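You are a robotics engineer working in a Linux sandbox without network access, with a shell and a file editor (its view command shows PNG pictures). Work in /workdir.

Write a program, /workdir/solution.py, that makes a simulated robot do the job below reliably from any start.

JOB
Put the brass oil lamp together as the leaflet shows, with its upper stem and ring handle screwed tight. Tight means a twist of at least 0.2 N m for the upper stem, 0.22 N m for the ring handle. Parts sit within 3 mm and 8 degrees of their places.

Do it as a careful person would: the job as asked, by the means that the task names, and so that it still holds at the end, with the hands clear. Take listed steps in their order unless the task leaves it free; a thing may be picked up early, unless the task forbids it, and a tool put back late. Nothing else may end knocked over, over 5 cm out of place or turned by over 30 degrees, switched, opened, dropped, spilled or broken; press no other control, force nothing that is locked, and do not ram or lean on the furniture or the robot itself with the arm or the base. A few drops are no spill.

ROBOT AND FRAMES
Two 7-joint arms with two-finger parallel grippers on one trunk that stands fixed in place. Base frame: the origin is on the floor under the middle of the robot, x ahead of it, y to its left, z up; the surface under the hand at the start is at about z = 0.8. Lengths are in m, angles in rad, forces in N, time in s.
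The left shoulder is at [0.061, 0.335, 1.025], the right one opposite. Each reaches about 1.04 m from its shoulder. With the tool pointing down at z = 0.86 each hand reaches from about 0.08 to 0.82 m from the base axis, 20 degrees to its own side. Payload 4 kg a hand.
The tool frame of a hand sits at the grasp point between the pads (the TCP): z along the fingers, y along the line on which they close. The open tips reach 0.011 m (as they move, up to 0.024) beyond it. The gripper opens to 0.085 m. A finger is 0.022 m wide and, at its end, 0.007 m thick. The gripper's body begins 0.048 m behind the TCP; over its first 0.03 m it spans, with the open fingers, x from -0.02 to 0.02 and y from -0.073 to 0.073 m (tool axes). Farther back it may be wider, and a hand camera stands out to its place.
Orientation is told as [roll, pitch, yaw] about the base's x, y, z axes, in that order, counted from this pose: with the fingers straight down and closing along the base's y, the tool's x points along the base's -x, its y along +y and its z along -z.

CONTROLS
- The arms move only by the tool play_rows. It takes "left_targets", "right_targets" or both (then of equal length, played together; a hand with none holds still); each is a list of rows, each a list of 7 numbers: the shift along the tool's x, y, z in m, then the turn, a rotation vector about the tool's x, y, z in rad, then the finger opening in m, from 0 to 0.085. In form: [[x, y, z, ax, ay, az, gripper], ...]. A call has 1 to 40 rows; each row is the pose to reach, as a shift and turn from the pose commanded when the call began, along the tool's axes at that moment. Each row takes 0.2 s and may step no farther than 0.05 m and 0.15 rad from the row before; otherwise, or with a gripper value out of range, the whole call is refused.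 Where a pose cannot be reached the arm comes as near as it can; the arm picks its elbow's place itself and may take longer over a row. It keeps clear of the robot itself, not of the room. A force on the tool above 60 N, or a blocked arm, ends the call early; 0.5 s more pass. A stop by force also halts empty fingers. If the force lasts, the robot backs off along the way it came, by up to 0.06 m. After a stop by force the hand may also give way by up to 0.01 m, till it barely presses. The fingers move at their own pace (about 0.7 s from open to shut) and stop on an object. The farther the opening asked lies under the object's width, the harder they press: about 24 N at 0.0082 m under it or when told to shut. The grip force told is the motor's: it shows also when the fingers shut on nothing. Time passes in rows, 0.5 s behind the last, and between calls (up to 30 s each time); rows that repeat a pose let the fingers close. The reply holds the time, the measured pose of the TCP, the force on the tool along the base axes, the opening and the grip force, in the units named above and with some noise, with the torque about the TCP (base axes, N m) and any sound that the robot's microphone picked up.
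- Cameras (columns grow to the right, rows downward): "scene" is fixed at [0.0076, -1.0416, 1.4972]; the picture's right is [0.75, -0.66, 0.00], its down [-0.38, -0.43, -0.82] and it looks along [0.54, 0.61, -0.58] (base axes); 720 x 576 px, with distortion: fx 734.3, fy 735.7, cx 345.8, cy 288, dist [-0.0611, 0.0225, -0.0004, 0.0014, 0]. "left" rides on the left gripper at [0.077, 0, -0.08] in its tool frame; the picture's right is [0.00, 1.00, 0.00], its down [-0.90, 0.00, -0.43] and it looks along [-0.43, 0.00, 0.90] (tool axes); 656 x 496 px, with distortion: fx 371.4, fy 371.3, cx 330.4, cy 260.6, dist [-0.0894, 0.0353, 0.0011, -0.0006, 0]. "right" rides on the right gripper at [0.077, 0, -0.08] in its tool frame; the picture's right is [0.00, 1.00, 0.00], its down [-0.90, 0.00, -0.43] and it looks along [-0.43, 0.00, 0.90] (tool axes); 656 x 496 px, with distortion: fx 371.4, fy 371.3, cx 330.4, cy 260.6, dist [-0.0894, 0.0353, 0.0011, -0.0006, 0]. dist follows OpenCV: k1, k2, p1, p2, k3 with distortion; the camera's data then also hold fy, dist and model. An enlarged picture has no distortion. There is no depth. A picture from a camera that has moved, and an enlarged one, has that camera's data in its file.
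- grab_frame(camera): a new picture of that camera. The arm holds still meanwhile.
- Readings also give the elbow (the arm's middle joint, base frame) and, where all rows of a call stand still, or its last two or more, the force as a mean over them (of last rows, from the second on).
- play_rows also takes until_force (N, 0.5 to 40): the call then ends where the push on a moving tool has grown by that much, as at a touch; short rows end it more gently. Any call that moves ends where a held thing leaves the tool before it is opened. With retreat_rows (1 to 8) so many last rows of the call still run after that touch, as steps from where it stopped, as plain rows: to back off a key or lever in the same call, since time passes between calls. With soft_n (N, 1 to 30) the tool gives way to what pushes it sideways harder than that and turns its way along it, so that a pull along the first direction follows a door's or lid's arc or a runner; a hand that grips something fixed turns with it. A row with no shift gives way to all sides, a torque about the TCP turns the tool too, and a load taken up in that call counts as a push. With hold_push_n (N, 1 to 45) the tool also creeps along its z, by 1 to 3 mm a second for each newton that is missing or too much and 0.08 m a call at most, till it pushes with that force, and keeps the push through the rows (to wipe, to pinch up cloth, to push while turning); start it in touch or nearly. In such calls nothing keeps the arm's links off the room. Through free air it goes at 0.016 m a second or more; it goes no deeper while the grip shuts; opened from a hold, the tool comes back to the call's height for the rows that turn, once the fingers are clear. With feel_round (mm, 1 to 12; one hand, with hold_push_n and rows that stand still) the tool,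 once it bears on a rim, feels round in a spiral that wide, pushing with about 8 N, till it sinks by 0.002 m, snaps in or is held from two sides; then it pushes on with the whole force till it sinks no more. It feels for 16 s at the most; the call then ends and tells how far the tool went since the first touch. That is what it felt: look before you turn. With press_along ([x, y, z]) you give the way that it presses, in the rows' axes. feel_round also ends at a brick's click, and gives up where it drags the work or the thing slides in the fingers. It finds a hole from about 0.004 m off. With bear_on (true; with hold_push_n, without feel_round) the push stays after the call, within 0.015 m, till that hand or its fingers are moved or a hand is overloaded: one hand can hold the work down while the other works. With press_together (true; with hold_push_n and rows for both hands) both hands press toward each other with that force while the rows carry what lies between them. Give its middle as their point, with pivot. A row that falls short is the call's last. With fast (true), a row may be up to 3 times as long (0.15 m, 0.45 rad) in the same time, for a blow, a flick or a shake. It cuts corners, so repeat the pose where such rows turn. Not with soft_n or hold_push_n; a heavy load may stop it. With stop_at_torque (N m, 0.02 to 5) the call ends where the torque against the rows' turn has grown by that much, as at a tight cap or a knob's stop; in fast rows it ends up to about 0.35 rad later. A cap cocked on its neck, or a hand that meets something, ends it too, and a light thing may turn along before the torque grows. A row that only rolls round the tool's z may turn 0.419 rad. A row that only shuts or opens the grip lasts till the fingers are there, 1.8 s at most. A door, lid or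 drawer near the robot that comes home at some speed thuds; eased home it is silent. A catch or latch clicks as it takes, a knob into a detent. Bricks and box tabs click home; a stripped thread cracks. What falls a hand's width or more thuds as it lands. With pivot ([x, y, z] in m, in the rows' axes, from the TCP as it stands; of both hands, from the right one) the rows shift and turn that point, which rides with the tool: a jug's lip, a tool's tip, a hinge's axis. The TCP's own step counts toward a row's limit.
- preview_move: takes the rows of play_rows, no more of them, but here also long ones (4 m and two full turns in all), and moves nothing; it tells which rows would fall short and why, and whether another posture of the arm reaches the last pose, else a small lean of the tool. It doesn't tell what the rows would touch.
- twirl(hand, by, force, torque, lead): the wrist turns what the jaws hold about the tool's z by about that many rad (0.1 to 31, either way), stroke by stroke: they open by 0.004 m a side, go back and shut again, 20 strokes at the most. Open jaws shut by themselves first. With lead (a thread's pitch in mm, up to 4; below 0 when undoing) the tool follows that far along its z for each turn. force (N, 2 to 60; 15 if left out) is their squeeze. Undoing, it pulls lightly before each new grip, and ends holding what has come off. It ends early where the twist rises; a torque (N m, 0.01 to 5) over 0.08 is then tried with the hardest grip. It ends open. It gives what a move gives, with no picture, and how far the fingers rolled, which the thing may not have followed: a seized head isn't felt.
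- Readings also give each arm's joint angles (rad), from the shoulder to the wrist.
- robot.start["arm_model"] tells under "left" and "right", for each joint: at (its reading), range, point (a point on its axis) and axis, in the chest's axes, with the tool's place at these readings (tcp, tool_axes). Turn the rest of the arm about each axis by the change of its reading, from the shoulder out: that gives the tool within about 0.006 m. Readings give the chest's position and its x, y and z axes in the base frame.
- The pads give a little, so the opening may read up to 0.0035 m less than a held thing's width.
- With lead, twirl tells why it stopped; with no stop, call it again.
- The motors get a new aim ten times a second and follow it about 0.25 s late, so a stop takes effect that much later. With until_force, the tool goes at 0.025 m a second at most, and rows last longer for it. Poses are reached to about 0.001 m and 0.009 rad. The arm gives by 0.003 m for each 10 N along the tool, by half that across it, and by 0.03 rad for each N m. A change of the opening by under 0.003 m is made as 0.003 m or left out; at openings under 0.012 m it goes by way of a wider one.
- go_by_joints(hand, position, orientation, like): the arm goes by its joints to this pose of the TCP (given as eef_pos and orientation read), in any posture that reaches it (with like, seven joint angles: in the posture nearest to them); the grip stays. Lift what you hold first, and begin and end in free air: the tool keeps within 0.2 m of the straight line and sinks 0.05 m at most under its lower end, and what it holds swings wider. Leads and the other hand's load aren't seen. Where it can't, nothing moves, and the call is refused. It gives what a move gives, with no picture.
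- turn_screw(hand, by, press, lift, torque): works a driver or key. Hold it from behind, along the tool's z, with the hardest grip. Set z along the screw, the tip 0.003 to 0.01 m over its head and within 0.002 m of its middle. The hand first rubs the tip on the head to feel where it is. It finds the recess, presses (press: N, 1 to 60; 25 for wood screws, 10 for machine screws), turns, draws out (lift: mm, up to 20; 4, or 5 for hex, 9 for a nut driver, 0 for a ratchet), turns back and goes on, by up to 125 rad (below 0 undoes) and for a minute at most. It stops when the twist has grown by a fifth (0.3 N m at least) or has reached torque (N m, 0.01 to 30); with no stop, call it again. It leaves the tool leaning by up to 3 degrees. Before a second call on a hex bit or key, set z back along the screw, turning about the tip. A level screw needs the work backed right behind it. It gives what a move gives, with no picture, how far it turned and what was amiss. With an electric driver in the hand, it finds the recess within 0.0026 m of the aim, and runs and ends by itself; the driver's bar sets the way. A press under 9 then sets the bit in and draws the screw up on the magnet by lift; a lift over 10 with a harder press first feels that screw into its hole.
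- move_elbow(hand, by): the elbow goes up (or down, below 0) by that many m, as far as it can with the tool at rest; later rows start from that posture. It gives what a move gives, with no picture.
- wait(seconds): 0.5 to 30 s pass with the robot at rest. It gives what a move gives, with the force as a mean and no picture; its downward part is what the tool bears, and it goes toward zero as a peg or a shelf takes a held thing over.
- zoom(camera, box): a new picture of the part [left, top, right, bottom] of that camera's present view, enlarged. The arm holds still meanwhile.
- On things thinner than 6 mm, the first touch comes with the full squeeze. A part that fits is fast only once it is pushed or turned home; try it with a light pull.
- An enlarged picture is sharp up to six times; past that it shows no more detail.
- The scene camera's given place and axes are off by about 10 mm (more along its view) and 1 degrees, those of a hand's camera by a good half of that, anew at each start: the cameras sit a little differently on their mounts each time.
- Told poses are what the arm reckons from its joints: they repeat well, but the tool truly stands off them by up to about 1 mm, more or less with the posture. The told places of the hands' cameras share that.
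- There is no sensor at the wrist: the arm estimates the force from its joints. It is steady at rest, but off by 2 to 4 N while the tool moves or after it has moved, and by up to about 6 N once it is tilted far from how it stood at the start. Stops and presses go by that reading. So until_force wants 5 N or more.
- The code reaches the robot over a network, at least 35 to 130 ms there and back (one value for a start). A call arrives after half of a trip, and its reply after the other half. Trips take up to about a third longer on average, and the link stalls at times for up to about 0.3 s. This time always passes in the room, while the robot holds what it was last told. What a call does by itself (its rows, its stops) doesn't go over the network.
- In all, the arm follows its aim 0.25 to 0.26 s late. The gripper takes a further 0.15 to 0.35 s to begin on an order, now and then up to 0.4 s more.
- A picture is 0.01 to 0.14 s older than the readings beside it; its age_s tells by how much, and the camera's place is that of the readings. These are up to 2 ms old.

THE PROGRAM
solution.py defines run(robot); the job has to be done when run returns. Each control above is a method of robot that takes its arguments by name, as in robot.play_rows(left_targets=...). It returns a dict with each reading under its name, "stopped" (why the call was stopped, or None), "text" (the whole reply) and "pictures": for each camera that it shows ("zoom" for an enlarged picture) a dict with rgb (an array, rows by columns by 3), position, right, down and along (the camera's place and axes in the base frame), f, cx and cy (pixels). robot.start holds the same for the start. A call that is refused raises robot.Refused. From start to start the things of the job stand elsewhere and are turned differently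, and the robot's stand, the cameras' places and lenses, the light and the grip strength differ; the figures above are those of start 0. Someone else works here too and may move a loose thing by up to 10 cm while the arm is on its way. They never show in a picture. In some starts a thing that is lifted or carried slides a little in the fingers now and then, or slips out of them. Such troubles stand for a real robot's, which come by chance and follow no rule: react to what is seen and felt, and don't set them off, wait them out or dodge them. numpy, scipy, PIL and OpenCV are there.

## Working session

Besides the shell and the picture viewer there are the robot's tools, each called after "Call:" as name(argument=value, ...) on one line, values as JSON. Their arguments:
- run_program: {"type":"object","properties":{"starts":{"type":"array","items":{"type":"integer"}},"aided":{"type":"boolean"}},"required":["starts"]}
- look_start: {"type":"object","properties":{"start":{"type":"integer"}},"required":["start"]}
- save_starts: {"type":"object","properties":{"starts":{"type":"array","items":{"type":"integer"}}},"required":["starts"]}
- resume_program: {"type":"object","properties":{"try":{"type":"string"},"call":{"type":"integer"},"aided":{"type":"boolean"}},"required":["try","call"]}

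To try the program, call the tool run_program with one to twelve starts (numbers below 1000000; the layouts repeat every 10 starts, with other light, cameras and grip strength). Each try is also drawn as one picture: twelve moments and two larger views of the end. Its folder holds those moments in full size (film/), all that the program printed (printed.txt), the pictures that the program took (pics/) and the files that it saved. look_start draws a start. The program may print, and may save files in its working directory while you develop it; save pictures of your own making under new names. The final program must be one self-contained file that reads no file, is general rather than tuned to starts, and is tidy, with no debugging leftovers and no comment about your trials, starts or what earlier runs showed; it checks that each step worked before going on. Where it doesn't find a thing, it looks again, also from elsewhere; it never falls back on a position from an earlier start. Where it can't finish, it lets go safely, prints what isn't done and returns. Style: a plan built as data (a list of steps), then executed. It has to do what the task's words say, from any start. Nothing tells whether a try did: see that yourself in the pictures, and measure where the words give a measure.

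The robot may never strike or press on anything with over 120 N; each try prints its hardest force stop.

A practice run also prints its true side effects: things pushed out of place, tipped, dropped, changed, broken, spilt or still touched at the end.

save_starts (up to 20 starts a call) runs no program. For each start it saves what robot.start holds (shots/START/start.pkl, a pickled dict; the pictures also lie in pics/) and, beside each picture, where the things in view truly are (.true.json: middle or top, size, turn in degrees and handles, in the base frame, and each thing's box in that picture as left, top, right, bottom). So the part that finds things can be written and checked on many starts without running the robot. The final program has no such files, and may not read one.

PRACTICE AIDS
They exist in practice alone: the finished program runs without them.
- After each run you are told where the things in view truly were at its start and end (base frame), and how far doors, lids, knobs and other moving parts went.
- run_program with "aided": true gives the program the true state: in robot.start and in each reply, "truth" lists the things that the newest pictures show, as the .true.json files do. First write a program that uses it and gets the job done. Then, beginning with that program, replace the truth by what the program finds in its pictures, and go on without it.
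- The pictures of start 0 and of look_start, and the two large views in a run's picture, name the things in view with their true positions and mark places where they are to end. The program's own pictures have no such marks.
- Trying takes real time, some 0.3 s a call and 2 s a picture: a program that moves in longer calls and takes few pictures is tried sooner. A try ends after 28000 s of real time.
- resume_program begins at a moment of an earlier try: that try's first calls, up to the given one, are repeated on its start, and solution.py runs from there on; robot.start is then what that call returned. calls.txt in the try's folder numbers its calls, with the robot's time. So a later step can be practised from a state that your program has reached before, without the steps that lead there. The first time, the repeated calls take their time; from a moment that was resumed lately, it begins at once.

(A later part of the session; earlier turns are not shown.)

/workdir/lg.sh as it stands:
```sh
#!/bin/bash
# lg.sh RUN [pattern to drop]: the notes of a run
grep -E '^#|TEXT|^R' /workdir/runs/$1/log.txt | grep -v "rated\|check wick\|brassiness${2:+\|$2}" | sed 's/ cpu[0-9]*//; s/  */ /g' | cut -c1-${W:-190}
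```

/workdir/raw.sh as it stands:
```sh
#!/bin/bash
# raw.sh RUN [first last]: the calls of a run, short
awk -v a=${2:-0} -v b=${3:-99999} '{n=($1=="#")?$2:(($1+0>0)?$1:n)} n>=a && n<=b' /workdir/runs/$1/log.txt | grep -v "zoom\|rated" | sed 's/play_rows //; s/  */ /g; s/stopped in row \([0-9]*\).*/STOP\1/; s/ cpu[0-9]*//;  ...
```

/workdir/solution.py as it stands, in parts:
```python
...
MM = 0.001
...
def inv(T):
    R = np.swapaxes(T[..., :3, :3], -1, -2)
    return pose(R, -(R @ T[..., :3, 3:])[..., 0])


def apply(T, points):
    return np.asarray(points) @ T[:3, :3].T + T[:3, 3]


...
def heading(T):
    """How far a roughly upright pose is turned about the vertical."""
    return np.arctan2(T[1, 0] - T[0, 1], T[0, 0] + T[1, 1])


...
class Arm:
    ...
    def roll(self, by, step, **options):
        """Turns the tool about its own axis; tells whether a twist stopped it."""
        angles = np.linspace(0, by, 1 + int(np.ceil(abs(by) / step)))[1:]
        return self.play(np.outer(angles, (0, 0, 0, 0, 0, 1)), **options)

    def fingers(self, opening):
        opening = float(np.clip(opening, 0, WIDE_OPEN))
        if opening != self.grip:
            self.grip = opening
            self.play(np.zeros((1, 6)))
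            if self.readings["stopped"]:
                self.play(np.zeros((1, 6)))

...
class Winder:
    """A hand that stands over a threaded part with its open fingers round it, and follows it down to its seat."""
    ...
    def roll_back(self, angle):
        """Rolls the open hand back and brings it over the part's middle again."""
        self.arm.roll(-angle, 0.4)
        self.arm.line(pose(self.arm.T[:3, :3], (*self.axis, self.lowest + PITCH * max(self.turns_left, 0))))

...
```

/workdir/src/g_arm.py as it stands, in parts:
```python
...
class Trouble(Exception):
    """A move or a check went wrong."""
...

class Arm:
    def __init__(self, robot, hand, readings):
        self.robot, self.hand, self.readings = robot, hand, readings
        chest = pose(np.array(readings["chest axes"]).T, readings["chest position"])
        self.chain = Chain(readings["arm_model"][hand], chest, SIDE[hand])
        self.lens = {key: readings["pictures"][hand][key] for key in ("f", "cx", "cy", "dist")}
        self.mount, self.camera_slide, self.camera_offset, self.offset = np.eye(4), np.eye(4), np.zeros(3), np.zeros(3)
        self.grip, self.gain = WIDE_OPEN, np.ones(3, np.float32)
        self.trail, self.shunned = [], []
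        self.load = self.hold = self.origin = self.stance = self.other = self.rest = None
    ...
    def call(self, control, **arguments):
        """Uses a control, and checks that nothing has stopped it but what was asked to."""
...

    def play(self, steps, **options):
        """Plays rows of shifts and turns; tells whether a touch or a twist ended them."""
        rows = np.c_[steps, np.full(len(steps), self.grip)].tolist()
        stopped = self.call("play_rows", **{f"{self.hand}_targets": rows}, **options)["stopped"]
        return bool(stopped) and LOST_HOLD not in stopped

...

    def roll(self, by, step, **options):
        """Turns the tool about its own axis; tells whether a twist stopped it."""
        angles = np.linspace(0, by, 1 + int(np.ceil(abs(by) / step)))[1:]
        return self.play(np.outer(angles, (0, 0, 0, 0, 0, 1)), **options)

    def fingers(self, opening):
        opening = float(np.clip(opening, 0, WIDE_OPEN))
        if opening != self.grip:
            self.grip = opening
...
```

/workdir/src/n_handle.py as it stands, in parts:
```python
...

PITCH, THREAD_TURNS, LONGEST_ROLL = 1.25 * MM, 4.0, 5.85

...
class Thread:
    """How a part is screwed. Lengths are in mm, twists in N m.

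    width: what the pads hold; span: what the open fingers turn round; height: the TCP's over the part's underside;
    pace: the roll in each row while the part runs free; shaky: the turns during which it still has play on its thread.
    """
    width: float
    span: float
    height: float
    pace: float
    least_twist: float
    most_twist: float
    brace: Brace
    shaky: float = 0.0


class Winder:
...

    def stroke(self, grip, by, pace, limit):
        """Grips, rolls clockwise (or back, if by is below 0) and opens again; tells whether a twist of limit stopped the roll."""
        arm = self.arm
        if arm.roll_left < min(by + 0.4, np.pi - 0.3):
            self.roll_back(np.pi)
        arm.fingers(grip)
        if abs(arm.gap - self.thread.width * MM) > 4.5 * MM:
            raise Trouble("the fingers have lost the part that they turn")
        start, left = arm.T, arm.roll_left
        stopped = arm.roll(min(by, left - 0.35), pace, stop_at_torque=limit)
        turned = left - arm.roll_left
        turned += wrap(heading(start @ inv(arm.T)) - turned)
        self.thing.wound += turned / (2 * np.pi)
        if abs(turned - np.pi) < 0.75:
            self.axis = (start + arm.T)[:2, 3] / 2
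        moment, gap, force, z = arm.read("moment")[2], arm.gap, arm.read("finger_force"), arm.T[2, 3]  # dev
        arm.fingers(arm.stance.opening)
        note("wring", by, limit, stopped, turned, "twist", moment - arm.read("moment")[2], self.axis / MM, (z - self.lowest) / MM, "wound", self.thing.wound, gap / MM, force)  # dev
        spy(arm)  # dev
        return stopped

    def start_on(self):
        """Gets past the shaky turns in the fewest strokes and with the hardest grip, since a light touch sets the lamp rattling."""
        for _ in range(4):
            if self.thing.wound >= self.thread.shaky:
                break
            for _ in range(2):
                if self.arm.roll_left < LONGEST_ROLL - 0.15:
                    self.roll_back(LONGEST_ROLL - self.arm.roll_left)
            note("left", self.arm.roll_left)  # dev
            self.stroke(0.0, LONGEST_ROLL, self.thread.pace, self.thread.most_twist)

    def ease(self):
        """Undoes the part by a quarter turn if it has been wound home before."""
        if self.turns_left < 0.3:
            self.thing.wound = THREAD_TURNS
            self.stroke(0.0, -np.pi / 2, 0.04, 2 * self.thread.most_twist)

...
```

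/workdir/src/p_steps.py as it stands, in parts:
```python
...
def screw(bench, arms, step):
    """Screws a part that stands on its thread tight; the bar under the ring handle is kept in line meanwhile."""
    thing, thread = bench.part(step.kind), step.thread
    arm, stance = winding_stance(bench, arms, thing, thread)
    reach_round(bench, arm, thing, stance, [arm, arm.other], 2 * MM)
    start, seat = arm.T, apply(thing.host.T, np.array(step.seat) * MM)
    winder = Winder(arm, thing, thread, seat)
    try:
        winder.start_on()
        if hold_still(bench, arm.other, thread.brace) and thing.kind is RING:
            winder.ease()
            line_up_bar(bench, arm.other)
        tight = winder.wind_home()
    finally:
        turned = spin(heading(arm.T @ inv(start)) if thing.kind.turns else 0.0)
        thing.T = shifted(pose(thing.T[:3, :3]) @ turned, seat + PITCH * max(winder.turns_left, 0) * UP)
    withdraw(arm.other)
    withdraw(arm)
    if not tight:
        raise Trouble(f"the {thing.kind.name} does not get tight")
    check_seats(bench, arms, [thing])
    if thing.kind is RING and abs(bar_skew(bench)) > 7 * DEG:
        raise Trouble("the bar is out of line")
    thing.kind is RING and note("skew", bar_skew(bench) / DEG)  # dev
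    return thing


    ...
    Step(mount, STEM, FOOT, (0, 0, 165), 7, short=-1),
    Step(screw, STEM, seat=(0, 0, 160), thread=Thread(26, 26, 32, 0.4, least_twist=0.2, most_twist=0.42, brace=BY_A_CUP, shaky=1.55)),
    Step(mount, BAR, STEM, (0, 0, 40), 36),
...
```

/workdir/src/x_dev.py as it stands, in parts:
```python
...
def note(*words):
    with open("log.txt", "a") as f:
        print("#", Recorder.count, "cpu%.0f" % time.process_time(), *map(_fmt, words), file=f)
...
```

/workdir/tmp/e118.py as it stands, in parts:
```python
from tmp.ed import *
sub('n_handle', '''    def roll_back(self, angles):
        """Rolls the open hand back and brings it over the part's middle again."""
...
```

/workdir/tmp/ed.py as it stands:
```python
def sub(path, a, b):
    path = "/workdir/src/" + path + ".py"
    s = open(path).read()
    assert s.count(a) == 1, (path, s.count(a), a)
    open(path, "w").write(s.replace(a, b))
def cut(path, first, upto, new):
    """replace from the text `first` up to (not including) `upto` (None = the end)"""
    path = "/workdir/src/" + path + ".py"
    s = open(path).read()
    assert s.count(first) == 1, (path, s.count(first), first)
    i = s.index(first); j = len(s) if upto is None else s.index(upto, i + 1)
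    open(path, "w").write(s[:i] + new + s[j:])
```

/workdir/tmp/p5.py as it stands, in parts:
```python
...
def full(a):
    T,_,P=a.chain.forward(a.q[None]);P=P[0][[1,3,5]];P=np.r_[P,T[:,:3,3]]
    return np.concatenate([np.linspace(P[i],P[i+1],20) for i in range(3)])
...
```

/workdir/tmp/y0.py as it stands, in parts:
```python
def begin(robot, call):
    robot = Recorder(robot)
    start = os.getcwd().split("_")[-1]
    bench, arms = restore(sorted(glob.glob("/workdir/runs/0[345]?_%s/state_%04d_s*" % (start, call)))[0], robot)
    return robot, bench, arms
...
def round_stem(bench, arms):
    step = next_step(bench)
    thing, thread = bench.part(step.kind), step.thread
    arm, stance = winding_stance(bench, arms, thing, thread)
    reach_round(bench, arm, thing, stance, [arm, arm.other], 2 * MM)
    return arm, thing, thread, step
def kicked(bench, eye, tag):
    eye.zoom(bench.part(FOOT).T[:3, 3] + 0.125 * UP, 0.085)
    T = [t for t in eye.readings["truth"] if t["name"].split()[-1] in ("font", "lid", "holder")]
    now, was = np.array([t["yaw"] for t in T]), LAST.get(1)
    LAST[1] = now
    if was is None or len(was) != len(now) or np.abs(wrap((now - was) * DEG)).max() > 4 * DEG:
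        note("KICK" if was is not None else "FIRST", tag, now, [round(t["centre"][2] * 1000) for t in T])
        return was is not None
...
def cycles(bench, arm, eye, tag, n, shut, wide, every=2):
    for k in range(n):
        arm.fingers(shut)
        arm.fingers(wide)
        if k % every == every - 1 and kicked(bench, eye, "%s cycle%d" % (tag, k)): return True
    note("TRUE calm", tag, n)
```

```bash
cd /workdir && cat > tmp/y23.py <<'EOF'
def run(robot):
    robot, bench, arms = begin(robot, 489)
    arm, thing, thread, step = round_stem(bench, arms)
    seat = apply(thing.host.T, np.array(step.seat) * MM)
    w = Winder(arm, thing, thread, seat)
    kicked(bench, arm.other, "start")
    for _ in range(3):
        if arm.roll_left < 5.9: w.roll_back(5.98 - arm.roll_left)
        note("left", arm.roll_left, arm.q)
    for sign in (-1, 1):
        rows = [[0, 0, 0, 0, 0, sign * a, arm.grip] for a in np.arange(1, 25 if sign > 0 else 8) * 0.4]
        r = robot.robot.preview_move(**{arm.hand + "_targets": rows})
        note("PREVIEW", sign, r["text"][:700], [k for k in r])
    arm.fingers(0)
    start = arm.T
    arm.roll(6.7, 0.4)
    note("rolled", heading(start @ inv(arm.T)), arm.roll_left, arm.q, (arm.T - start)[:3, 3] / MM)
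    arm.fingers(34 * MM)
    if kicked(bench, arm.other, "opened"): return
    cycles(bench, arm, arm.other, "after 1.07", 30, 23 * MM, 34 * MM, 3)
EOF
cat src/[a-w]_*.py src/x_dev.py tmp/y0.py tmp/y23.py > solution.py && python3 -m py_compile solution.py && echo ok
```

```text
ok
```

Call:
resume_program(try="036_start51", call=489, aided=true)

```text
start 51: the program crashed; ended at 848 s after 17 calls; force stops 0; side effects: none; picture: runs/068_start51/film.png
truly, at the start (base frame, m): lamp foot middle [0.7, -0.01, 0.886], turned -90.0 degrees; baluster middle [0.585, 0.2, 0.833], turned -90.0 degrees; drip pan middle [0.68, 0.355, 0.821], turned -96.0 degrees; brass bead middle [0.562, 0.123, 0.823], turned -165.0 degrees; oil font middle [0.71, 0.16, 0.834], turned -45.0 degrees; wick holder middle [0.57, 0.32, 0.822], turned -90.0 degrees; wick holder middle [0.57, 0.27, 0.822], turned -90.0 degrees; wick holder middle [0.556, 0.382, 0.808], turned 177.0 degrees; wick holder middle [0.62, 0.27, 0.822], turned -90.0 degrees; font lid middle [0.605, -0.134, 0.824], turned 150.0 degrees; shade bar middle [0.666, -0.206, 0.822], turned -93.0 degrees; fluted collar middle [0.659, -0.337, 0.82], turned -157.0 degrees; lamp shade middle [0.752, -0.181, 0.85], turned -3.0 degrees; lamp shade middle [0.748, -0.256, 0.85], turned -3.0 degrees; upper stem middle [0.567, -0.24, 0.826], turned 90.0 degrees; ring handle middle [0.711, -0.264, 0.822], turned -39.0 degrees
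truly, at the end (base frame, m): lamp foot middle [0.583, -0.035, 0.886], turned -76.0 degrees; baluster middle [0.584, -0.035, 0.847], turned -110.0 degrees; drip pan middle [0.583, -0.035, 0.874], turned 141.0 degrees; brass bead middle [0.583, -0.035, 0.891], turned -147.0 degrees; oil font middle [0.583, -0.035, 0.92], turned -30.0 degrees; wick holder middle [0.633, -0.064, 0.946], turned -92.0 degrees; wick holder middle [0.553, -0.084, 0.946], turned -151.0 degrees; wick holder middle [0.612, 0.016, 0.946], turned 72.0 degrees; wick holder middle [0.533, -0.005, 0.946], turned -121.0 degrees; font lid middle [0.583, -0.035, 0.95], turned 127.0 degrees; shade bar middle [0.666, -0.206, 0.822], turned -93.0 degrees; fluted collar middle [0.659, -0.337, 0.82], turned -157.0 degrees; lamp shade middle [0.752, -0.181, 0.85], turned -3.0 degrees; lamp shade middle [0.748, -0.256, 0.85], turned -3.0 degrees; upper stem middle [0.583, -0.035, 1.003], turned -85.0 degrees; ring handle middle [0.711, -0.264, 0.822], turned -39.0 degrees
Traceback (most recent call last):
  File "solution.py", line 2992, in run
    r = robot.robot.preview_move(**{arm.hand + "_targets": rows})
Refused: 7.2 is not a number from -6.98132 to 6.98132
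```

```bash
cd /workdir; grep "^#\|TEXT" runs/068_start51/log.txt | cut -c1-900; tail -3 runs/068_start51/log.txt | cut -c1-200
```

```text
# 489 cpu1 screw left 0.55 [ 0.48  0.95 -0.68  0.45  0.56  1.82  0.02] brace 0.93
# 489 cpu2 screw right 0.33 [ 0.38  0.78 -0.39  0.75  0.27  1.65 -0.12] brace 1.09
# 497 cpu2 pick upper stem right [0.76 0.83] [231. 211.] [ 0.48  0.01 -0.46] 0.00
# 500 cpu2 FIRST start [ -30.  -92. -151.   72. -121.  127.] (920 946 946 946 946 950)
# 502 cpu2 left 5.69 [ 0.15  0.98 -1.18  0.87  0.88  1.69  2.64]
# 504 cpu2 left 5.94 [ 0.13  1.03 -1.32  0.87  1.    1.75  2.88]
# 504 cpu2 left 5.94 [ 0.13  1.03 -1.32  0.87  1.    1.75  2.88]
# 504 cpu2 PREVIEW -1 right hand would fall short: row 1, 2, 3, 4, 5, 6, 7 (row 1: joint 6, 7 at its end (1 is at the shoulder); short by 0.0 m and 0.122 rad; another posture of the arm reaches the last pose) (stopped text right hand would fall short truth pictures)
# 504 cpu2 left 5.94 [ 0.13  1.03 -1.32  0.87  1.    1.75  2.88]
# 504 cpu2 left 5.94 [ 0.13  1.03 -1.32  0.87  1.    1.75  2.88]
# 504 cpu2 PREVIEW -1 right hand would fall short: row 1, 2, 3, 4, 5, 6, 7 (row 1: joint 6, 7 at its end (1 is at the shoulder); short by 0.0 m and 0.122 rad; another posture of the arm reaches the la
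```

```bash
cd /workdir && sed -i 's/for sign in (-1, 1):/for sign in (1,):/; s/np.arange(1, 25 if sign > 0 else 8) \* 0.4/np.arange(1, 18) * 0.41/; s/arm.roll(6.7, 0.4)/arm.roll(6.75, 0.4)/' tmp/y23.py && cat src/[a-w]_*.py src/x_dev.py tmp/y0.py tmp/y23.py > solution.py && python3 -m py_compile solution.py && echo ok
```

```text
ok
```

Call:
resume_program(try="036_start51", call=489, aided=true)

```text
start 51: the program ran to its end; ended at 938 s after 90 calls; force stops 0; side effects: none; picture: runs/069_start51/film.png
truly, at the start (base frame, m): lamp foot middle [0.7, -0.01, 0.886], turned -90.0 degrees; baluster middle [0.585, 0.2, 0.833], turned -90.0 degrees; drip pan middle [0.68, 0.355, 0.821], turned -96.0 degrees; brass bead middle [0.562, 0.123, 0.823], turned -165.0 degrees; oil font middle [0.71, 0.16, 0.834], turned -45.0 degrees; wick holder middle [0.57, 0.32, 0.822], turned -90.0 degrees; wick holder middle [0.57, 0.27, 0.822], turned -90.0 degrees; wick holder middle [0.556, 0.382, 0.808], turned 177.0 degrees; wick holder middle [0.62, 0.27, 0.822], turned -90.0 degrees; font lid middle [0.605, -0.134, 0.824], turned 150.0 degrees; shade bar middle [0.666, -0.206, 0.822], turned -93.0 degrees; fluted collar middle [0.659, -0.337, 0.82], turned -157.0 degrees; lamp shade middle [0.752, -0.181, 0.85], turned -3.0 degrees; lamp shade middle [0.748, -0.256, 0.85], turned -3.0 degrees; upper stem middle [0.567, -0.24, 0.826], turned 90.0 degrees; ring handle middle [0.711, -0.264, 0.822], turned -39.0 degrees
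truly, at the end (base frame, m): lamp foot middle [0.583, -0.035, 0.886], turned -76.0 degrees; baluster middle [0.583, -0.035, 0.847], turned -110.0 degrees; drip pan middle [0.583, -0.035, 0.874], turned 141.0 degrees; brass bead middle [0.583, -0.035, 0.891], turned -147.0 degrees; oil font middle [0.583, -0.035, 0.92], turned -30.0 degrees; wick holder middle [0.633, -0.064, 0.946], turned -92.0 degrees; wick holder middle [0.553, -0.084, 0.946], turned -151.0 degrees; wick holder middle [0.612, 0.016, 0.946], turned 72.0 degrees; wick holder middle [0.533, -0.005, 0.946], turned -122.0 degrees; font lid middle [0.583, -0.035, 0.95], turned 127.0 degrees; shade bar middle [0.666, -0.206, 0.822], turned -93.0 degrees; fluted collar middle [0.659, -0.337, 0.82], turned -157.0 degrees; lamp shade middle [0.752, -0.181, 0.85], turned -3.0 degrees; lamp shade middle [0.748, -0.256, 0.85], turned -3.0 degrees; upper stem middle [0.583, -0.035, 1.002], turned -109.0 degrees; ring handle middle [0.711, -0.264, 0.822], turned -39.0 degrees
```

```bash
cd /workdir; grep "^#\|TEXT" runs/069_start51/log.txt | cut -c1-400; tail -3 runs/069_start51/log.txt | cut -c1-200
```

```text
# 489 cpu1 screw left 0.55 [ 0.48  0.95 -0.68  0.45  0.56  1.82  0.02] brace 0.93
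# 489 cpu2 screw right 0.33 [ 0.38  0.78 -0.39  0.75  0.27  1.65 -0.12] brace 1.09
# 497 cpu2 pick upper stem right [0.76 0.84] [235. 209.] [ 0.46 -0.06 -0.55] 0.00
# 500 cpu3 FIRST start [ -30.  -92. -151.   72. -121.  127.] (920 946 946 946 946 950)
# 502 cpu3 left 5.68 [ 0.13  0.99 -1.24  0.88  0.93  1.71  2.62]
# 504 cpu3 left 5.96 [ 0.13  1.02 -1.32  0.88  1.    1.74  2.91]
# 504 cpu3 left 5.96 [ 0.13  1.02 -1.32  0.88  1.    1.74  2.91]
# 504 cpu3 PREVIEW 1 every row is in reach (stopped text every row is in reach truth pictures)
# 506 cpu3 rolled 0.47 0.15 [ 0.94  0.96  1.29  0.94 -0.92  1.73 -2.91] [ 0.2 -0.1 -0.9]
# 578 cpu3 TRUE calm after 1.07 30
577 t938 play_rows r n1 [ 0.  0.  0.  0.  0.  0. 34.]  -> [582.7 -35.8 999. ] F [-0.6 -1.4  0. ] M [ 0.21 -0.2  -0.07] gap 33.9/0 
578 zoom l {'box': [227, 61, 445, 226]}
# 578 cpu3 TRUE calm after 1.07 30
```

```bash
cd /workdir
cat > tmp/e119.py <<'EOF'
from tmp.ed import *
sub('g_arm', '''    def roll(self, by, step, **options):
        """Turns the tool about its own axis; tells whether a twist stopped it."""
        angles = np.linspace(0, by, 1 + int(np.ceil(abs(by) / step)))[1:]
        return self.play(np.outer(angles, (0, 0, 0, 0, 0, 1)), **options)
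''', '''    def roll(self, by, step, **options):
        """Turns the tool about its own axis; tells whether a twist stopped it."""
        return self.play(rolling(by, step), **options)

    def can_roll(self, by):
        """Whether the wrist, helped by the elbow, can turn the tool so far about its own axis."""
        return "fall short" not in self.call("preview_move", **self.targets(rolling(by, 0.4)))["text"]
''')
sub('g_arm', '''    def play(self, steps, **options):
        """Plays rows of shifts and turns; tells whether a touch or a twist ended them."""
        rows = np.c_[steps, np.full(len(steps), self.grip)].tolist()
        stopped = self.call("play_rows", **{f"{self.hand}_targets": rows}, **options)["stopped"]
''', '''    def targets(self, steps):
        return {f"{self.hand}_targets": np.c_[steps, np.full(len(steps), self.grip)].tolist()}

    def play(self, steps, **options):
        """Plays rows of shifts and turns; tells whether a touch or a twist ended them."""
        stopped = self.call("play_rows", **self.targets(steps), **options)["stopped"]
''')
sub('g_arm', '''class Arm:
''', '''def rolling(by, step):
    """The shifts and turns that roll a tool about its own axis."""
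    return np.outer(np.linspace(0, by, 1 + int(np.ceil(abs(by) / step)))[1:], (0, 0, 0, 0, 0, 1))


class Arm:
''')
sub('n_handle', 'PITCH, THREAD_TURNS, LONGEST_ROLL = 1.25 * MM, 4.0, 5.85', 'PITCH, THREAD_TURNS, WRIST_RANGE = 1.25 * MM, 4.0, 5.98')
sub('n_handle', "shaky: the turns during which it still has play on its thread.", "first_stroke: the roll with which it is started in one go.")
sub('n_handle', "    shaky: float = 0.0", "    first_stroke: float = 0.0")
cut('n_handle', '    def stroke(self, grip, by, pace, limit):', '        turned = left - arm.roll_left', '''    def twist(self, grip, by, pace, limit):
        """Grips, rolls clockwise (or back, if by is below 0) and opens again; tells whether a twist of limit stopped the roll."""
        arm = self.arm
        arm.fingers(grip)
        if abs(arm.gap - self.thread.width * MM) > 4.5 * MM:
            raise Trouble("the fingers have lost the part that they turn")
        start, left = arm.T, arm.roll_left
        stopped = arm.roll(by, pace, stop_at_torque=limit)
''')
cut('n_handle', '    def start_on(self):', '    def ease(self):', '''    def stroke(self, grip, by, pace, limit):
        """Twists as far as the wrist lets it, after rolling back if need be."""
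        if self.arm.roll_left < min(by + 0.4, np.pi - 0.3):
            self.roll_back(np.pi)
        return self.twist(grip, min(by, self.arm.roll_left - 0.35), pace, limit)

    def start_on(self):
        """Gives the first turn without letting go: till the thread has taken, a fresh touch can shake the wick holders out."""
        arm, longest = self.arm, self.thread.first_stroke
        for _ in range(3):
            if arm.roll_left < WRIST_RANGE - 0.1:
                self.roll_back(WRIST_RANGE - arm.roll_left)
        by = next((by for by in longest - np.arange(5) * 0.15 if arm.can_roll(by)), arm.roll_left - 0.35)
        note("left", arm.roll_left, by)  # dev
        self.twist(0.0, by, self.thread.pace, 1.0)

''')
sub('p_steps', '''        winder.start_on()
''', '''        if thread.first_stroke and not thing.wound:
            winder.start_on()
''')
sub('p_steps', 'shaky=1.55', 'first_stroke=6.9')
EOF
python3 -m tmp.e119 && sed -n '/^class Winder/,/def ease/p' src/n_handle.py; cat tmp/ed.py
```

```text
class Winder:
    """A hand that stands over a threaded part with its open fingers round it, and follows it down to its seat."""

    def __init__(self, arm, thing, thread, seat):
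        self.arm, self.thing, self.thread = arm, thing, thread
        self.axis, self.lowest = arm.T[:2, 3], seat[2] + thread.height * MM

    @property
    def turns_left(self):
        return THREAD_TURNS - self.thing.wound

    def roll_back(self, angle):
        """Rolls the open hand back and brings it over the part's middle again."""
        self.arm.roll(-angle, 0.4)
        self.arm.line(pose(self.arm.T[:3, :3], (*self.axis, self.lowest + PITCH * max(self.turns_left, 0))))

    def twist(self, grip, by, pace, limit):
        """Grips, rolls clockwise (or back, if by is below 0) and opens again; tells whether a twist of limit stopped the roll."""
        arm = self.arm
        arm.fingers(grip)
        if abs(arm.gap - self.thread.width * MM) > 4.5 * MM:
            raise Trouble("the fingers have lost the part that they turn")
        start, left = arm.T, arm.roll_left
        stopped = arm.roll(by, pace, stop_at_torque=limit)
        turned = left - arm.roll_left
        turned += wrap(heading(start @ inv(arm.T)) - turned)
        self.thing.wound += turned / (2 * np.pi)
        if abs(turned - np.pi) < 0.75:
            self.axis = (start + arm.T)[:2, 3] / 2
        moment, gap, force, z = arm.read("moment")[2], arm.gap, arm.read("finger_force"), arm.T[2, 3]  # dev
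        arm.fingers(arm.stance.opening)
        note("wring", by, limit, stopped, turned, "twist", moment - arm.read("moment")[2], self.axis / MM, (z - self.lowest) / MM, "wound", self.thing.wound, gap / MM, force)  # dev
        spy(arm)  # dev
        return stopped

    def stroke(self, grip, by, pace, limit):
        """Twists as far as the wrist lets it, after rolling back if need be."""
        if self.arm.roll_left < min(by + 0.4, np.pi - 0.3):
            self.roll_back(np.pi)
        return self.twist(grip, min(by, self.arm.roll_left - 0.35), pace, limit)

    def start_on(self):
        """Gives the first turn without letting go: till the thread has taken, a fresh touch can shake the wick holders out."""
        arm, longest = self.arm, self.thread.first_stroke
        for _ in range(3):
            if arm.roll_left < WRIST_RANGE - 0.1:
                self.roll_back(WRIST_RANGE - arm.roll_left)
        by = next((by for by in longest - np.arange(5) * 0.15 if arm.can_roll(by)), arm.roll_left - 0.35)
        note("left", arm.roll_left, by)  # dev
        self.twist(0.0, by, self.thread.pace, 1.0)

    def ease(self):
def sub(path, a, b):
    path = "/workdir/src/" + path + ".py"
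    s = open(path).read()
    assert s.count(a) == 1, (path, s.count(a), a)
    open(path, "w").write(s.replace(a, b))
def cut(path, first, upto, new):
    """replace from the text `first` up to (not including) `upto` (None = the end)"""
    path = "/workdir/src/" + path + ".py"
    s = open(path).read()
    assert s.count(first) == 1, (path, s.count(first), first)
    i = s.index(first); j = len(s) if upto is None else s.index(upto, i + 1)
    open(path, "w").write(s[:i] + new + s[j:])
```

```bash
cd /workdir && W=210 ./raw.sh 051_start99 203 226; grep -n "SETBACK" runs/051_start9[79]/log.txt | cut -c1-150
```

```text
203 t378 l n9 [132.99 137.28 163.99 -9.99 2.24 27.87 25.8 ] -> [ 590.5 313.4 1066.8] F [0.4 2.1 1.5] M [-0.33 0.23 0.04] gap 26.0/0 
204 t381 l n10 [120.57 189.71 183.61 -15.26 9.3 20.42 25.8 ] -> [665.4 59.7 947.5] F [-0.3 1.1 0.4] M [-0.27 0.18 0.02] gap 26.0/0 
205 t382 l n1 [-0.59 -1.1 1.25 -0.29 0. -0.31 25.8 ] -> [666.2 60.4 945.2] F [-0.7 0.6 1.2] M [-0.03 0.08 0. ] gap 26.0/0 
# 206 pick lamp foot left [0.86] [402.] [-0.24 -0.42 0.03] 0.00
207 t383 l n1 [ 1.01 0.39 -0.49 0.29 -0.12 -0.07 25.8 ] -> [666.4 60.2 946.2] F [-0.1 1.6 0.9] M [-0.16 0.1 -0.16] gap 26.0/0 
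208 t385 l n10 [ 0.12 0.3 45.17 0.17 -0.12 -0.07 25.8 ] {'until_force': 12} -> [681.7 38.3 909.8] F [0.8 2.3 1.6] M [-0.17 0.41 -0.26] gap 26.0/0 
209 t387 l n1 [g0.] -> [682.1 38.8 909.3] F [1.2 2.8 0.6] M [-0.2 0.19 -0.16] gap 8.0/24 
# 209 gripped 8.00 7.80 23.8
210 t389 l n5 [ 20.13 -0.06 -28.62 0. 0. 0. 0. ] -> [681.9 37.9 942.4] F [ -1.3 1.2 -12. ] M [-0.09 -0.09 0.02] gap 8.0/23 
211 t391 l n5 [ -52.41 77.26 -105.92 -11.89 0.32 17.09 0. ] -> [ 558.6 78.5 1002.6] F [-1.1 2.6 -9.6] M [-0.19 0.07 -0.09] gap 8.0/23 
212 t392 l n2 [-31.81 0.21 48.4 -0.21 -0.02 -0.59 0. ] -> [561.1 73.4 960. ] F [-3.7 -0.1 13.1] M [0.09 0.16 0.04] gap 8.0/24 
# 212 SETBACK stand the lamp foot the left arm fell short
# 212 CHECKPOINT trouble
# 212 spot [560.32 70. 800.2 ] [564.45 64.9 850.63] (0.00 0.45)
213 t396 go_by_joints l {'position': [0.557, 0.076, 0.985]} -> [557.4 76.4 986.4] F [ -1.7 1.2 -11.8] M [-0.07 -0.19 0.02] gap 8.0/25 
214 t397 l n2 [-23.92 0.2 34.06 0.05 0.11 0.09 0. ] -> [559.7 71.2 960.8] F [-0.3 -0.5 13.3] M [-0.07 0.4 -0.06] gap 7.7/24 
# 214 SETBACK stand the lamp foot the left arm fell short
# 214 CHECKPOINT trouble
# 214 spot [560.32 70. 800.2 ] [564.74 63.74 851.42] (0.00 0.45)
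215 t404 go_by_joints l {'position': [0.554, 0.07, 1.1]} -> [ 554. 70.1 1100.1] F [ 0.8 1.2 -12. ] M [-0.11 0.13 -0.1 ] gap 7.7/24 
216 t405 l n6 [-88.24 0.34 127.02 0.02 0.11 -0.03 0. ] -> [559. 71.3 961. ] F [4.6 5.9 9.4] M [ 0.01 -0.1 -0.08] gap 8.0/24 
# 216 SETBACK stand the lamp foot the left arm fell short
# 216 CHECKPOINT trouble
# 216 spot [560.32 70. 800.2 ] [568.79 71.42 851.68] (0.00 0.45)
217 t408 l n2 [ 23.86 -0.01 -32.12 0. 0.03 -0.03 0. ] -> [555.2 69.8 986.4] F [ -0.4 0. -13.4] M [-0.13 -0.14 -0.09] gap 7.7/24 
# 217 SETBACK stand the lamp foot the left arm fell short
# 217 CHECKPOINT trouble
# 217 spot [560.32 70. 800.2 ] [562.14 70.13 876.87] (0.00 0.45)
218 t411 l n8 [ 122.93 -0.51 -174.81 0.01 0.02 -0.1 0. ] -> [ 554.6 69.4 1198.4] F [ 0.7 0.4 -13.8] M [-0.02 0.15 0.05] gap 7.7/24 
219 t417 go_by_joints l {'position': [0.538, 0.097, 1.046]} -> [ 538.1 97.3 1045.8] F [ -0.1 0.4 -10.2] M [ 0.03 -0.16 0.18] gap 7.7/24 
220 t422 go_by_joints l {'position': [0.564, 0.076, 0.985]} -> [563.1 75.4 986.1] F [-1.7 -0.2 -7.7] M [-0.25 0.06 0.19] gap 7.7/24 
221 t423 l n2 [-24.36 -0.65 34.08 0.11 0.1 0.08 0. ] -> [566. 70.8 960.2] F [ 2.2 -7.4 14.4] M [-0.3 0.32 0.16] gap 8.0/24 
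# 221 SETBACK stand the lamp foot the left arm fell short
# 221 CHECKPOINT trouble
# 221 spot [560.32 70. 800.2 ] [563.79 63.24 850.73] (0.00 0.45)
222 t425 l n2 [ 23.24 -0.67 -32.54 -0.06 0.06 -0.06 0. ] -> [565.5 74.6 983.8] F [ 0. 0.3 -13.2] M [0.02 0.31 0.01] gap 8.0/24 
# 222 SETBACK stand the lamp foot the left arm fell short
# 222 CHECKPOINT trouble
# 222 spot [560.32 70. 800.2 ] [562.34 68.75 874.25] (0.00 0.45)
223 t431 go_by_joints l {'position': [0.7, -0.099, 1.111]} -> [ 699.5 -99.3 1111.1] F [ 0.7 0.8 -14.1] M [-0.25 0.34 -0.32] gap 7.7/24 
R go_by_joints l {'position': [0.554, 0.07, 0.985]} REFUSED it found no way there; nothing moved
224 t434 l n13 [-201.25 51.41 -149.87 41.75 -31.06 -42.79 0. ] -> [553.7 68.8 987.1] F [ -0.3 1.3 -12.3] M [-0.1 0.1 -0.22] gap 8.0/24 
225 t436 go_by_joints l {'position': [0.554, 0.07, 0.945]} -> [553.5 71.6 966.3] F [-7. 7.7 14.7] M [ 0.17 -0.05 -0.02] gap 7.7/24 
226 t437 l n2 [-12.54 1.64 17.53 -0.12 -0.87 0.17 0. ] -> [557.3 71.3 947. ] F [ 0.2 8.8 17. ] M [ 0.01 0.25 -0.03] gap 7.7/24 
runs/051_start97/log.txt:191:# 159 cpu37 SETBACK stand the lamp foot the right arm fell short
runs/051_start97/log.txt:214:# 174 cpu38 SETBACK stand the lamp foot not in its seat: lamp foot
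runs/051_start97/log.txt:324:# 256 cpu49 SETBACK mount the baluster the baluster slipped out of the fingers
runs/051_start97/log.txt:749:# 541 cpu145 SETBACK mount the upper stem the fingers met something on the way to the upper stem
runs/051_start97/log.txt:832:# 609 cpu167 SETBACK mount the upper stem the fingers met something on the way to the upper stem
runs/051_start97/log.txt:918:# 679 cpu189 SETBACK mount the upper stem the upper stem slipped out of the fingers
runs/051_start97/log.txt:1025:# 770 cpu201 SETBACK mount the upper stem the upper stem is not to be seen
runs/051_start97/log.txt:1438:# 1056 cpu252 SETBACK mount the ring handle the upper stem is not where it was
runs/051_start97/log.txt:1568:# 1139 cpu264 SETBACK screw the ring handle the shade bar is not where it was
runs/051_start97/log.txt:1733:# 1251 cpu269 SETBACK mount the lamp shade the lamp shade slipped out of the fingers
runs/051_start97/log.txt:1842:# 1335 cpu275 SETBACK mount the lamp shade not in its seat: lamp shade
runs/051_start97/log.txt:1920:# 1404 cpu282 SETBACK mount the lamp shade the fingers missed the lamp shade
runs/051_start97/log.txt:1998:# 1473 cpu288 SETBACK mount the lamp shade the fingers missed the lamp shade
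runs/051_start97/log.txt:2075:# 1541 cpu294 SETBACK mount the lamp shade the fingers missed the lamp shade
runs/051_start97/log.txt:2185:# 1633 cpu305 SETBACK mount the lamp shade the fingers missed the lamp shade
runs/051_start99/log.txt:251:# 212 cpu51 SETBACK stand the lamp foot the left arm fell short
runs/051_start99/log.txt:256:# 214 cpu52 SETBACK stand the lamp foot the left arm fell short
runs/051_start99/log.txt:261:# 216 cpu52 SETBACK stand the lamp foot the left arm fell short
runs/051_start99/log.txt:265:# 217 cpu53 SETBACK stand the lamp foot the left arm fell short
runs/051_start99/log.txt:272:# 221 cpu54 SETBACK stand the lamp foot the left arm fell short
runs/051_start99/log.txt:276:# 222 cpu54 SETBACK stand the lamp foot the left arm fell short
runs/051_start99/log.txt:611:# 445 cpu128 SETBACK mount the font lid the font lid has slid in the fingers
runs/051_start99/log.txt:807:# 581 cpu172 SETBACK mount the upper stem not in its seat: wick holder, wick holder
runs/051_start99/log.txt:1460:# 1035 cpu227 SETBACK mount the lamp shade not in its seat: lamp shade
runs/051_start99/log.txt:1574:# 1136 cpu240 SETBACK mount the lamp shade the lamp shade is not to be seen
runs/051_start99/log.txt:1690:# 1240 cpu251 SETBACK mount the lamp shade the lamp shade is not to be seen
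runs/051_start99/log.txt:1806:# 1343 cpu264 SETBACK mount the lamp shade the lamp shade is not to be seen
runs/051_start99/log.txt:1924:# 1448 cpu276 SETBACK mount the lamp shade the lamp shade is not to be seen
runs/051_start99/log.txt:2040:# 1552 cpu289 SETBACK mount the lamp shade the lamp shade is not to be seen
runs/051_start99/log.txt:2158:# 1657 cpu301 SETBACK mount the lamp shade the lamp shade is not to be seen
```

```bash
cd /workdir && ./lg.sh 051_start99 "rated\|sites" | sed -n 1,22p | cut -c1-200; W=200 ./raw.sh 051_start99 226 234; cat runs/051_start99/printed.txt | head -30 | cut -c1-200; ls runs/051_start99 | head -20; ls runs/051_start99/film
```

```text
# 74 pads left 0.85 [-0.74 0.24 -0.01]
# 74 pads right 0.76 [-0.84 0.65 0.16]
# 74 pads left 0.85 [-0.04 0.01 0.01]
# 74 pads right 0.76 [-0.02 0.01 0. ]
# 200 CHECKPOINT survey
# 200 spot [560.32 70. 800.2 ] [685.57 33.87 799.74] (0.00 0.45)
# 200 plan lamp foot 24 1 left 0.34 w8 | tilt 35 az -54 camz 0.57 open 26 c 0.13 | tilt 35 az -75 camz 0.57 open 26 c 0.17
# 206 pick lamp foot left [0.86] [402.] [-0.24 -0.42 0.03] 0.00
# 209 gripped 8.00 7.80 23.8
# 212 SETBACK stand the lamp foot the left arm fell short
# 212 CHECKPOINT trouble
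# 212 spot [560.32 70. 800.2 ] [564.45 64.9 850.63] (0.00 0.45)
# 214 SETBACK stand the lamp foot the left arm fell short
# 214 CHECKPOINT trouble
# 214 spot [560.32 70. 800.2 ] [564.74 63.74 851.42] (0.00 0.45)
# 216 SETBACK stand the lamp foot the left arm fell short
# 216 CHECKPOINT trouble
# 216 spot [560.32 70. 800.2 ] [568.79 71.42 851.68] (0.00 0.45)
# 217 SETBACK stand the lamp foot the left arm fell short
# 217 CHECKPOINT trouble
# 217 spot [560.32 70. 800.2 ] [562.14 70.13 876.87] (0.00 0.45)
# 221 SETBACK stand the lamp foot the left arm fell short
226 t437 l n2 [-12.54 1.64 17.53 -0.12 -0.87 0.17 0. ] -> [557.3 71.3 947. ] F [ 0.2 8.8 17. ] M [ 0.01 0.25 -0.03] gap 7.7/24 
227 t438 l n20 [-25.26 1.32 28.96 -0.12 -0.58 0.17 0. ] {'until_force': 7} -> [557.8 70.9 944.4] F [ -0.1 1.6 -12.5] M [-0.16 0.07 -0.26] gap 7.7/24 STOP3
228 t440 l n1 [g26.] -> [557.3 71.5 940.1] F [0.2 0.5 0.5] M [ 0.01 0. -0.05] gap 26.4/0 
229 t442 l n4 [ 0.55 -0.05 -45. 0. 0. 0. 26. ] -> [532.1 71.7 977.6] F [0.4 0.6 0. ] M [-0.11 0. -0.09] gap 26.4/0 
# 231 slid [-2.85 0.95 0. ]
# 231 check lamp foot [0.92 0.77] [382. 562.] [-0.07 0.02 0.21] [ 0. 0. -0.]
# 231 CHECKPOINT s0
# 231 plan baluster 24 1 left 0.80 w32 | tilt 50 az 80 camz 0.77 open 50 c 0.35 | tilt 50 az 15 camz 0.77 open 50 c 0.30
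232 t447 l n1 [g50.5] -> [532.2 71.5 977.2] F [0.5 0.6 0.3] M [-0.11 0.04 -0.1 ] gap 50.3/0 
233 t450 l n8 [ 130.06 0.21 -181.06 0. 0.04 -0.05 50.5 ] -> [ 531.7 71.9 1200.7] F [ 0.9 1.2 -0.4] M [-0.12 0.07 -0.14] gap 50.3/0 
234 t455 go_by_joints l {'position': [0.501, 0.208, 0.913]} -> [500.9 207.8 912.3] F [0.8 0.2 0.4] M [-0.1 -0.09 0.26] gap 50.3/0 
Setback (stand the lamp foot): the left arm fell short
Setback (stand the lamp foot): the left arm fell short
Setback (stand the lamp foot): the left arm fell short
Setback (stand the lamp foot): the left arm fell short
Setback (stand the lamp foot): the left arm fell short
Setback (stand the lamp foot): the left arm fell short
Setback (mount the font lid): the font lid has slid in the fingers
Setback (mount the upper stem): not in its seat: wick holder, wick holder
Setback (mount the lamp shade): not in its seat: lamp shade
Setback (mount the lamp shade): the lamp shade is not to be seen
Setback (mount the lamp shade): the lamp shade is not to be seen
Setback (mount the lamp shade): the lamp shade is not to be seen
Setback (mount the lamp shade): the lamp shade is not to be seen
Setback (mount the lamp shade): the lamp shade is not to be seen
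Setback (mount the lamp shade): the lamp shade is not to be seen
Gave up: the lamp shade is not to be seen. Not done: mount the lamp shade; finish.
calls.txt
film
film.png
log.txt
pics
printed.txt
solution.py
state_0200_survey.pkl
state_0212_trouble.pkl
state_0214_trouble.pkl
state_0216_trouble.pkl
state_0217_trouble.pkl
state_0221_trouble.pkl
state_0222_trouble.pkl
state_0231_s0.pkl
state_0258_s1.pkl
state_0282_s2.pkl
state_0309_s3.pkl
state_0335_s4.pkl
state_0359_s5.pkl
00_0s.png
01_56s.png
02_158s.png
03_272s.png
04_557s.png
05_856s.png
06_1216s.png
07_1499s.png
08_2055s.png
09_2528s.png
10_3275s.png
11_3564s.png
```

```bash
cd /workdir && cat src/o_place.py; W=200 ./raw.sh 051_start97 148 178
```

```text
# ---------------------------------------------------------------- room on the table

RING_TOP, FOOT_ROOM = 0.285, 0.075
YAWS = spin(np.arange(24) * np.pi / 12)


def lamp_spot(bench, arms):
    """A place for the foot on the bare table, near enough for a hand to come straight down on the lamp's top.

    Where the foot stands now will do if that is nearly as good as any.
    """
    y, back = (g.ravel() for g in np.meshgrid(np.arange(-0.16, 0.161, 0.005), np.arange(0.075, 0.26, 0.005)))
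    spots = np.c_[np.polyval(bench.edge, y) + back, y, np.full(len(y), bench.table)]
    away = np.linalg.norm(spots - bench.part(FOOT).T[:3, 3], axis=1)
    cost = np.min([arm.chain.postures(tool_pose(spots + RING_TOP * UP, 0, 0))[1].min(1) for arm in arms.values()], 0)
    cost += 0.6 * ramp(back, 0.11, 0.075) + 2 * np.abs(y - bench.part(FOOT).T[1, 3]) - 0.2 * (away < 4 * MM)
    cost[bench.ground(spots, FOOT.shape.high[0] + 5 * MM) > bench.table] = np.inf
    if len(bench.clutter):
        cost += 5 * ramp(cKDTree(bench.clutter[:, :2]).query(spots[:, :2])[0], 0.2, 0.08) ** 2
    for thing in bench.things:
        if thing.kind is not FOOT:
            room = reach_of(thing, spots)
            cost += 0.6 * (room < FOOT_ROOM) + 0.15 * ramp(room, FOOT_ROOM + 0.03, FOOT_ROOM)
    if np.isinf(cost.min()):
        raise Trouble("the table has no free place for the foot within reach")
    return spots[cost.argmin()]


def reach_of(thing, spots):
    """How near a thing comes to each of these spots, seen from above."""
    return cKDTree(apply(thing.T, thing.kind.shape.cloud(3 * MM))[:, :2]).query(spots[..., :2])[0]


def free_spots(bench, thing, count=4):
    """Level places with room round them where a thing can be put for a while, each with its cost."""
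    radius, grid = thing.kind.shape.radius, field_points(0.015).reshape(-1, 2)
    spots = np.c_[grid, bench.ground(np.c_[grid, grid[:, 0]], radius + 3 * MM)]
    points = np.concatenate([bench.clutter] + [apply(T, shape.cloud(6 * MM)) for shape, T in bench.bodies([thing])[len(bench.mats):]])
    room = np.minimum(cKDTree(points[:, :2]).query(grid)[0], np.linalg.norm(grid - bench.spot[:2], axis=1) - FOOT_ROOM - 0.01) - radius
    inside = spots[:, 0] - np.polyval(bench.edge, spots[:, 1]) - radius
    cost = 2 * ramp(room, 0.07, 0.005) ** 2 + ramp(inside, 0.08, 0.02) + 3 * np.abs(spots[:, 0] - 0.58) + np.linalg.norm(spots - thing.middle, axis=1)
    level = spots[:, 2] == bench.ground(spots, -min(radius + 3 * MM, 0.04))
    cost[(room < 0.005) | (inside < 0.02) | (np.abs(spots[:, 1]) > 0.42) | (spots[:, 0] > 0.8) | ~level] = np.inf
    for _ in range(count):
        if np.isfinite(cost.min()):
            spot = spots[cost.argmin()]
            yield spot, cost.min()
            cost[np.linalg.norm(spots - spot, axis=1) < 0.08] = np.inf


def table_goals(bench, thing):
    """Free places on the table for a thing, with the poses in which it can rest there; the more upright the better."""
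    kind = thing.kind
    for spot, cost in free_spots(bench, thing):
        lying = [grounded(bench, kind, R @ turn[:3, :3], spot) for R in resting(kind)[kind in (WICK, SHADE):]
                 for turn in look_alikes(kind, 1)[:None if kind.turns and abs(R[2, 2]) < 0.99 else 1]]
        poses = np.concatenate([pose(p=spot) @ YAWS @ pose(p=-spot) @ T for T in lying])
        poses = poses[bench.above_ground(poses, kind.shape.vertices) > -1 * MM]
        yield Goal(poses, 0.03, lambda tools, costs=cost + 3 * angle_between(poses[:, :3, 2], UP): costs)
148 t227 go_by_joints l {'position': [0.561, 0.248, 1.07]} -> [ 561. 247.8 1070.5] F [ 0.2 1.1 -1.5] M [-0.13 0.03 -0.07] gap 85.1/0 
149 t230 l n12 [-102.04 48.17 -52.6 -16.52 -20.67 -70.23 85. ] -> [ 504.7 173.6 1152.9] F [ 1. 2.2 -2.7] M [-0.51 -0.01 -0.29] gap 85.1/0 
150 t231 r n1 [g25.8] -> [ 400.8 -449.5 1159.6] F [ 1.9 -0.5 0. ] M [ 0.11 0.3 -0.17] gap 25.5/0 
151 t234 r n9 [ 117.71 -141.25 166.4 7.09 1.83 -25.22 25.8 ] -> [ 577.9 -307.6 1058.6] F [ 0.8 -0.8 0.3] M [0.03 0.03 0.01] gap 25.5/0 
152 t236 r n10 [ 105.84 -225.16 155.34 16.08 9.9 -19.08 25.8 ] -> [629.4 -41.1 948.5] F [ 1.7 -2. 0.8] M [0.04 0.19 0.04] gap 25.5/0 
153 t237 r n1 [ 0.2 0.36 0.84 -0.03 0.3 0.22 25.8 ] -> [630.2 -40.5 947.1] F [ 1.3 -0.6 1. ] M [-0.13 0.25 0.12] gap 25.5/0 
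# 154 pick lamp foot right [0.95] [402.] [-0.48 -0.62 0. ] 0.00
155 t238 r n1 [-0.43 0.15 -1.32 -0.05 -0.28 -0.25 25.8 ] -> [629.8 -42. 949. ] F [ 2. -0.9 0.4] M [-0.01 0.31 -0.03] gap 25.5/0 
156 t241 r n10 [-0.45 -0.71 46.04 0.25 -0.11 0.22 25.8 ] {'until_force': 12} -> [645.2 -21.4 910.4] F [ 1.4 -1.4 -0.1] M [ 0.09 0.24 -0.03] gap 25.5/0 
157 t242 r n1 [g0.] -> [645.9 -22.2 911.2] F [ 2.9 -2.7 0. ] M [-0.03 0.22 -0.15] gap 8.0/25 
# 157 gripped 8.00 7.80 24.7
158 t244 r n5 [ 19.95 -0.03 -28.6 0. 0. 0. 0. ] -> [645.6 -21.4 946. ] F [ 1.2 -0.5 -12.4] M [ 0.11 0.3 -0.07] gap 8.0/25 
# 158 glide 0.00
159 t247 r n13 [-45.32 -27.64 -29.63 5.14 0.48 -7.99 0. ] -> [595.3 -43. 958.6] F [6.7 3.9 5.1] M [ 0.01 0.2 -0.18] gap 8.0/25 
# 159 SETBACK stand the lamp foot the right arm fell short
# 159 CHECKPOINT trouble
# 159 spot [592.6 -40. 800.31] [602.23 -36.12 849.28] (-0.00 0.50)
# 159 glide 0.00
160 t249 r n5 [-12.13 -3.76 7.91 1.47 -1.68 0.55 0. ] -> [592.8 -45.1 953.9] F [ 8.8 3.8 16.3] M [ 0.01 -0.27 -0.12] gap 8.0/25 
161 t250 r n23 [-27.84 -3.16 35.32 0.84 -0.82 0.66 0. ] {'until_force': 7} -> [591.5 -45.3 947.8] F [ 1. -1.1 -11.2] M [-0.26 0.33 -0.03] gap 8.0/25 STOP4
162 t252 r n1 [g26.] -> [591.6 -44.3 947.8] F [ 1.8 -0.6 0.7] M [-0.1 0.45 -0.1 ] gap 25.5/0 
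163 t254 r n4 [ 0.68 0.41 -44.99 0. 0. 0. 26. ] -> [578.3 -67. 984.5] F [ 2.7 -1.7 -0.2] M [ 0.14 0.36 -0.12] gap 25.5/0 
# 165 slid [0.66 0.18 0. ]
# 165 check lamp foot [0.16 0.24] [592. 377.] [0.68 0.18 0.06] [ 0. 0. -0.]
166 t256 r n1 [g85.] -> [578.4 -66.8 984.1] F [ 2.7 -1.6 -0.3] M [ 0.13 0.35 -0.12] gap 85.1/0 
167 t257 r n2 [ 23.43 0.45 -32.41 0.06 0.05 -0.09 85. ] -> [ 578.3 -66.4 1024.1] F [ 1. -0.9 -0.8] M [-0.03 0.23 -0.22] gap 85.1/0 
168 t261 go_by_joints r {'position': [0.519, -0.04, 1.041]} -> [ 518.4 -39.9 1040.9] F [ 0.6 -0.8 -0.9] M [-0.01 0.04 -0.3 ] gap 85.1/0 
170 t266 go_by_joints r {'position': [0.566, -0.093, 1.013]} -> [ 566.3 -93.2 1012.4] F [-0.4 -0.3 0.4] M [-0.01 0.12 -0.2 ] gap 85.1/0 
171 t272 go_by_joints r {'position': [0.621, -0.108, 1.041]} -> [ 621. -108.8 1041.2] F [ 1.7 -0.4 0. ] M [-0.06 0.32 0.04] gap 85.1/0 
173 t275 r n13 [-86.16 52.63 42.43 -9.16 39.36 -68.61 85. ] -> [ 535.8 -39.5 1047.9] F [0.6 0.5 0.1] M [-0.3 0.23 -0.05] gap 85.1/0 
# 174 slid [1.09 0.86 0. ]
# 174 check lamp foot [0.23 0.24 0.18] [654. 653. 493.] [1.12 0.88 0.28] [ 0. 0. -0.]
# 174 SETBACK stand the lamp foot not in its seat: lamp foot
# 174 CHECKPOINT trouble
175 t278 go_by_joints r {'position': [0.56, -0.231, 1.085]} -> [ 559.5 -231.1 1085.4] F [0.6 0.6 0.7] M [-0.11 0.29 0.01] gap 85.1/0 
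176 t280 r n7 [-28.08 183.42 -69.05 -4.28 14.49 1.66 85. ] -> [ 519.4 -420.6 1129.9] F [ 0.6 0.3 -0.3] M [-0.2 0.17 -0.25] gap 85.1/0 
177 grab_frame r 
178 t283 go_by_joints r {'position': [0.69, -0.4, 1.13]} -> [ 689.8 -400.4 1130.6] F [ 0.7 -0.6 0. ] M [-0.17 0.23 -0.14] gap 85.1/0 
```

```bash
cd /workdir && O=1 python3 -m tmp.v 051_start97 check 160 175 3 0.6 2>&1 | tail -2; cp tmp/o.png tmp/o1.png; O=1 python3 -m tmp.v 051_start99 check,close 200 240 3 0.6 2>&1 | tail -2; python3 - <<'EOF'
from PIL import Image
a=Image.open('/workdir/tmp/o1.png'); b=Image.open('/workdir/tmp/o.png')
c=Image.new('RGB',(max(a.width,b.width),a.height+b.height)); c.paste(a,(0,0)); c.paste(b,(0,a.height)); c.save('/workdir/tmp/o.png'); print(c.size)
EOF
```

```text
(1179, 1204)
```

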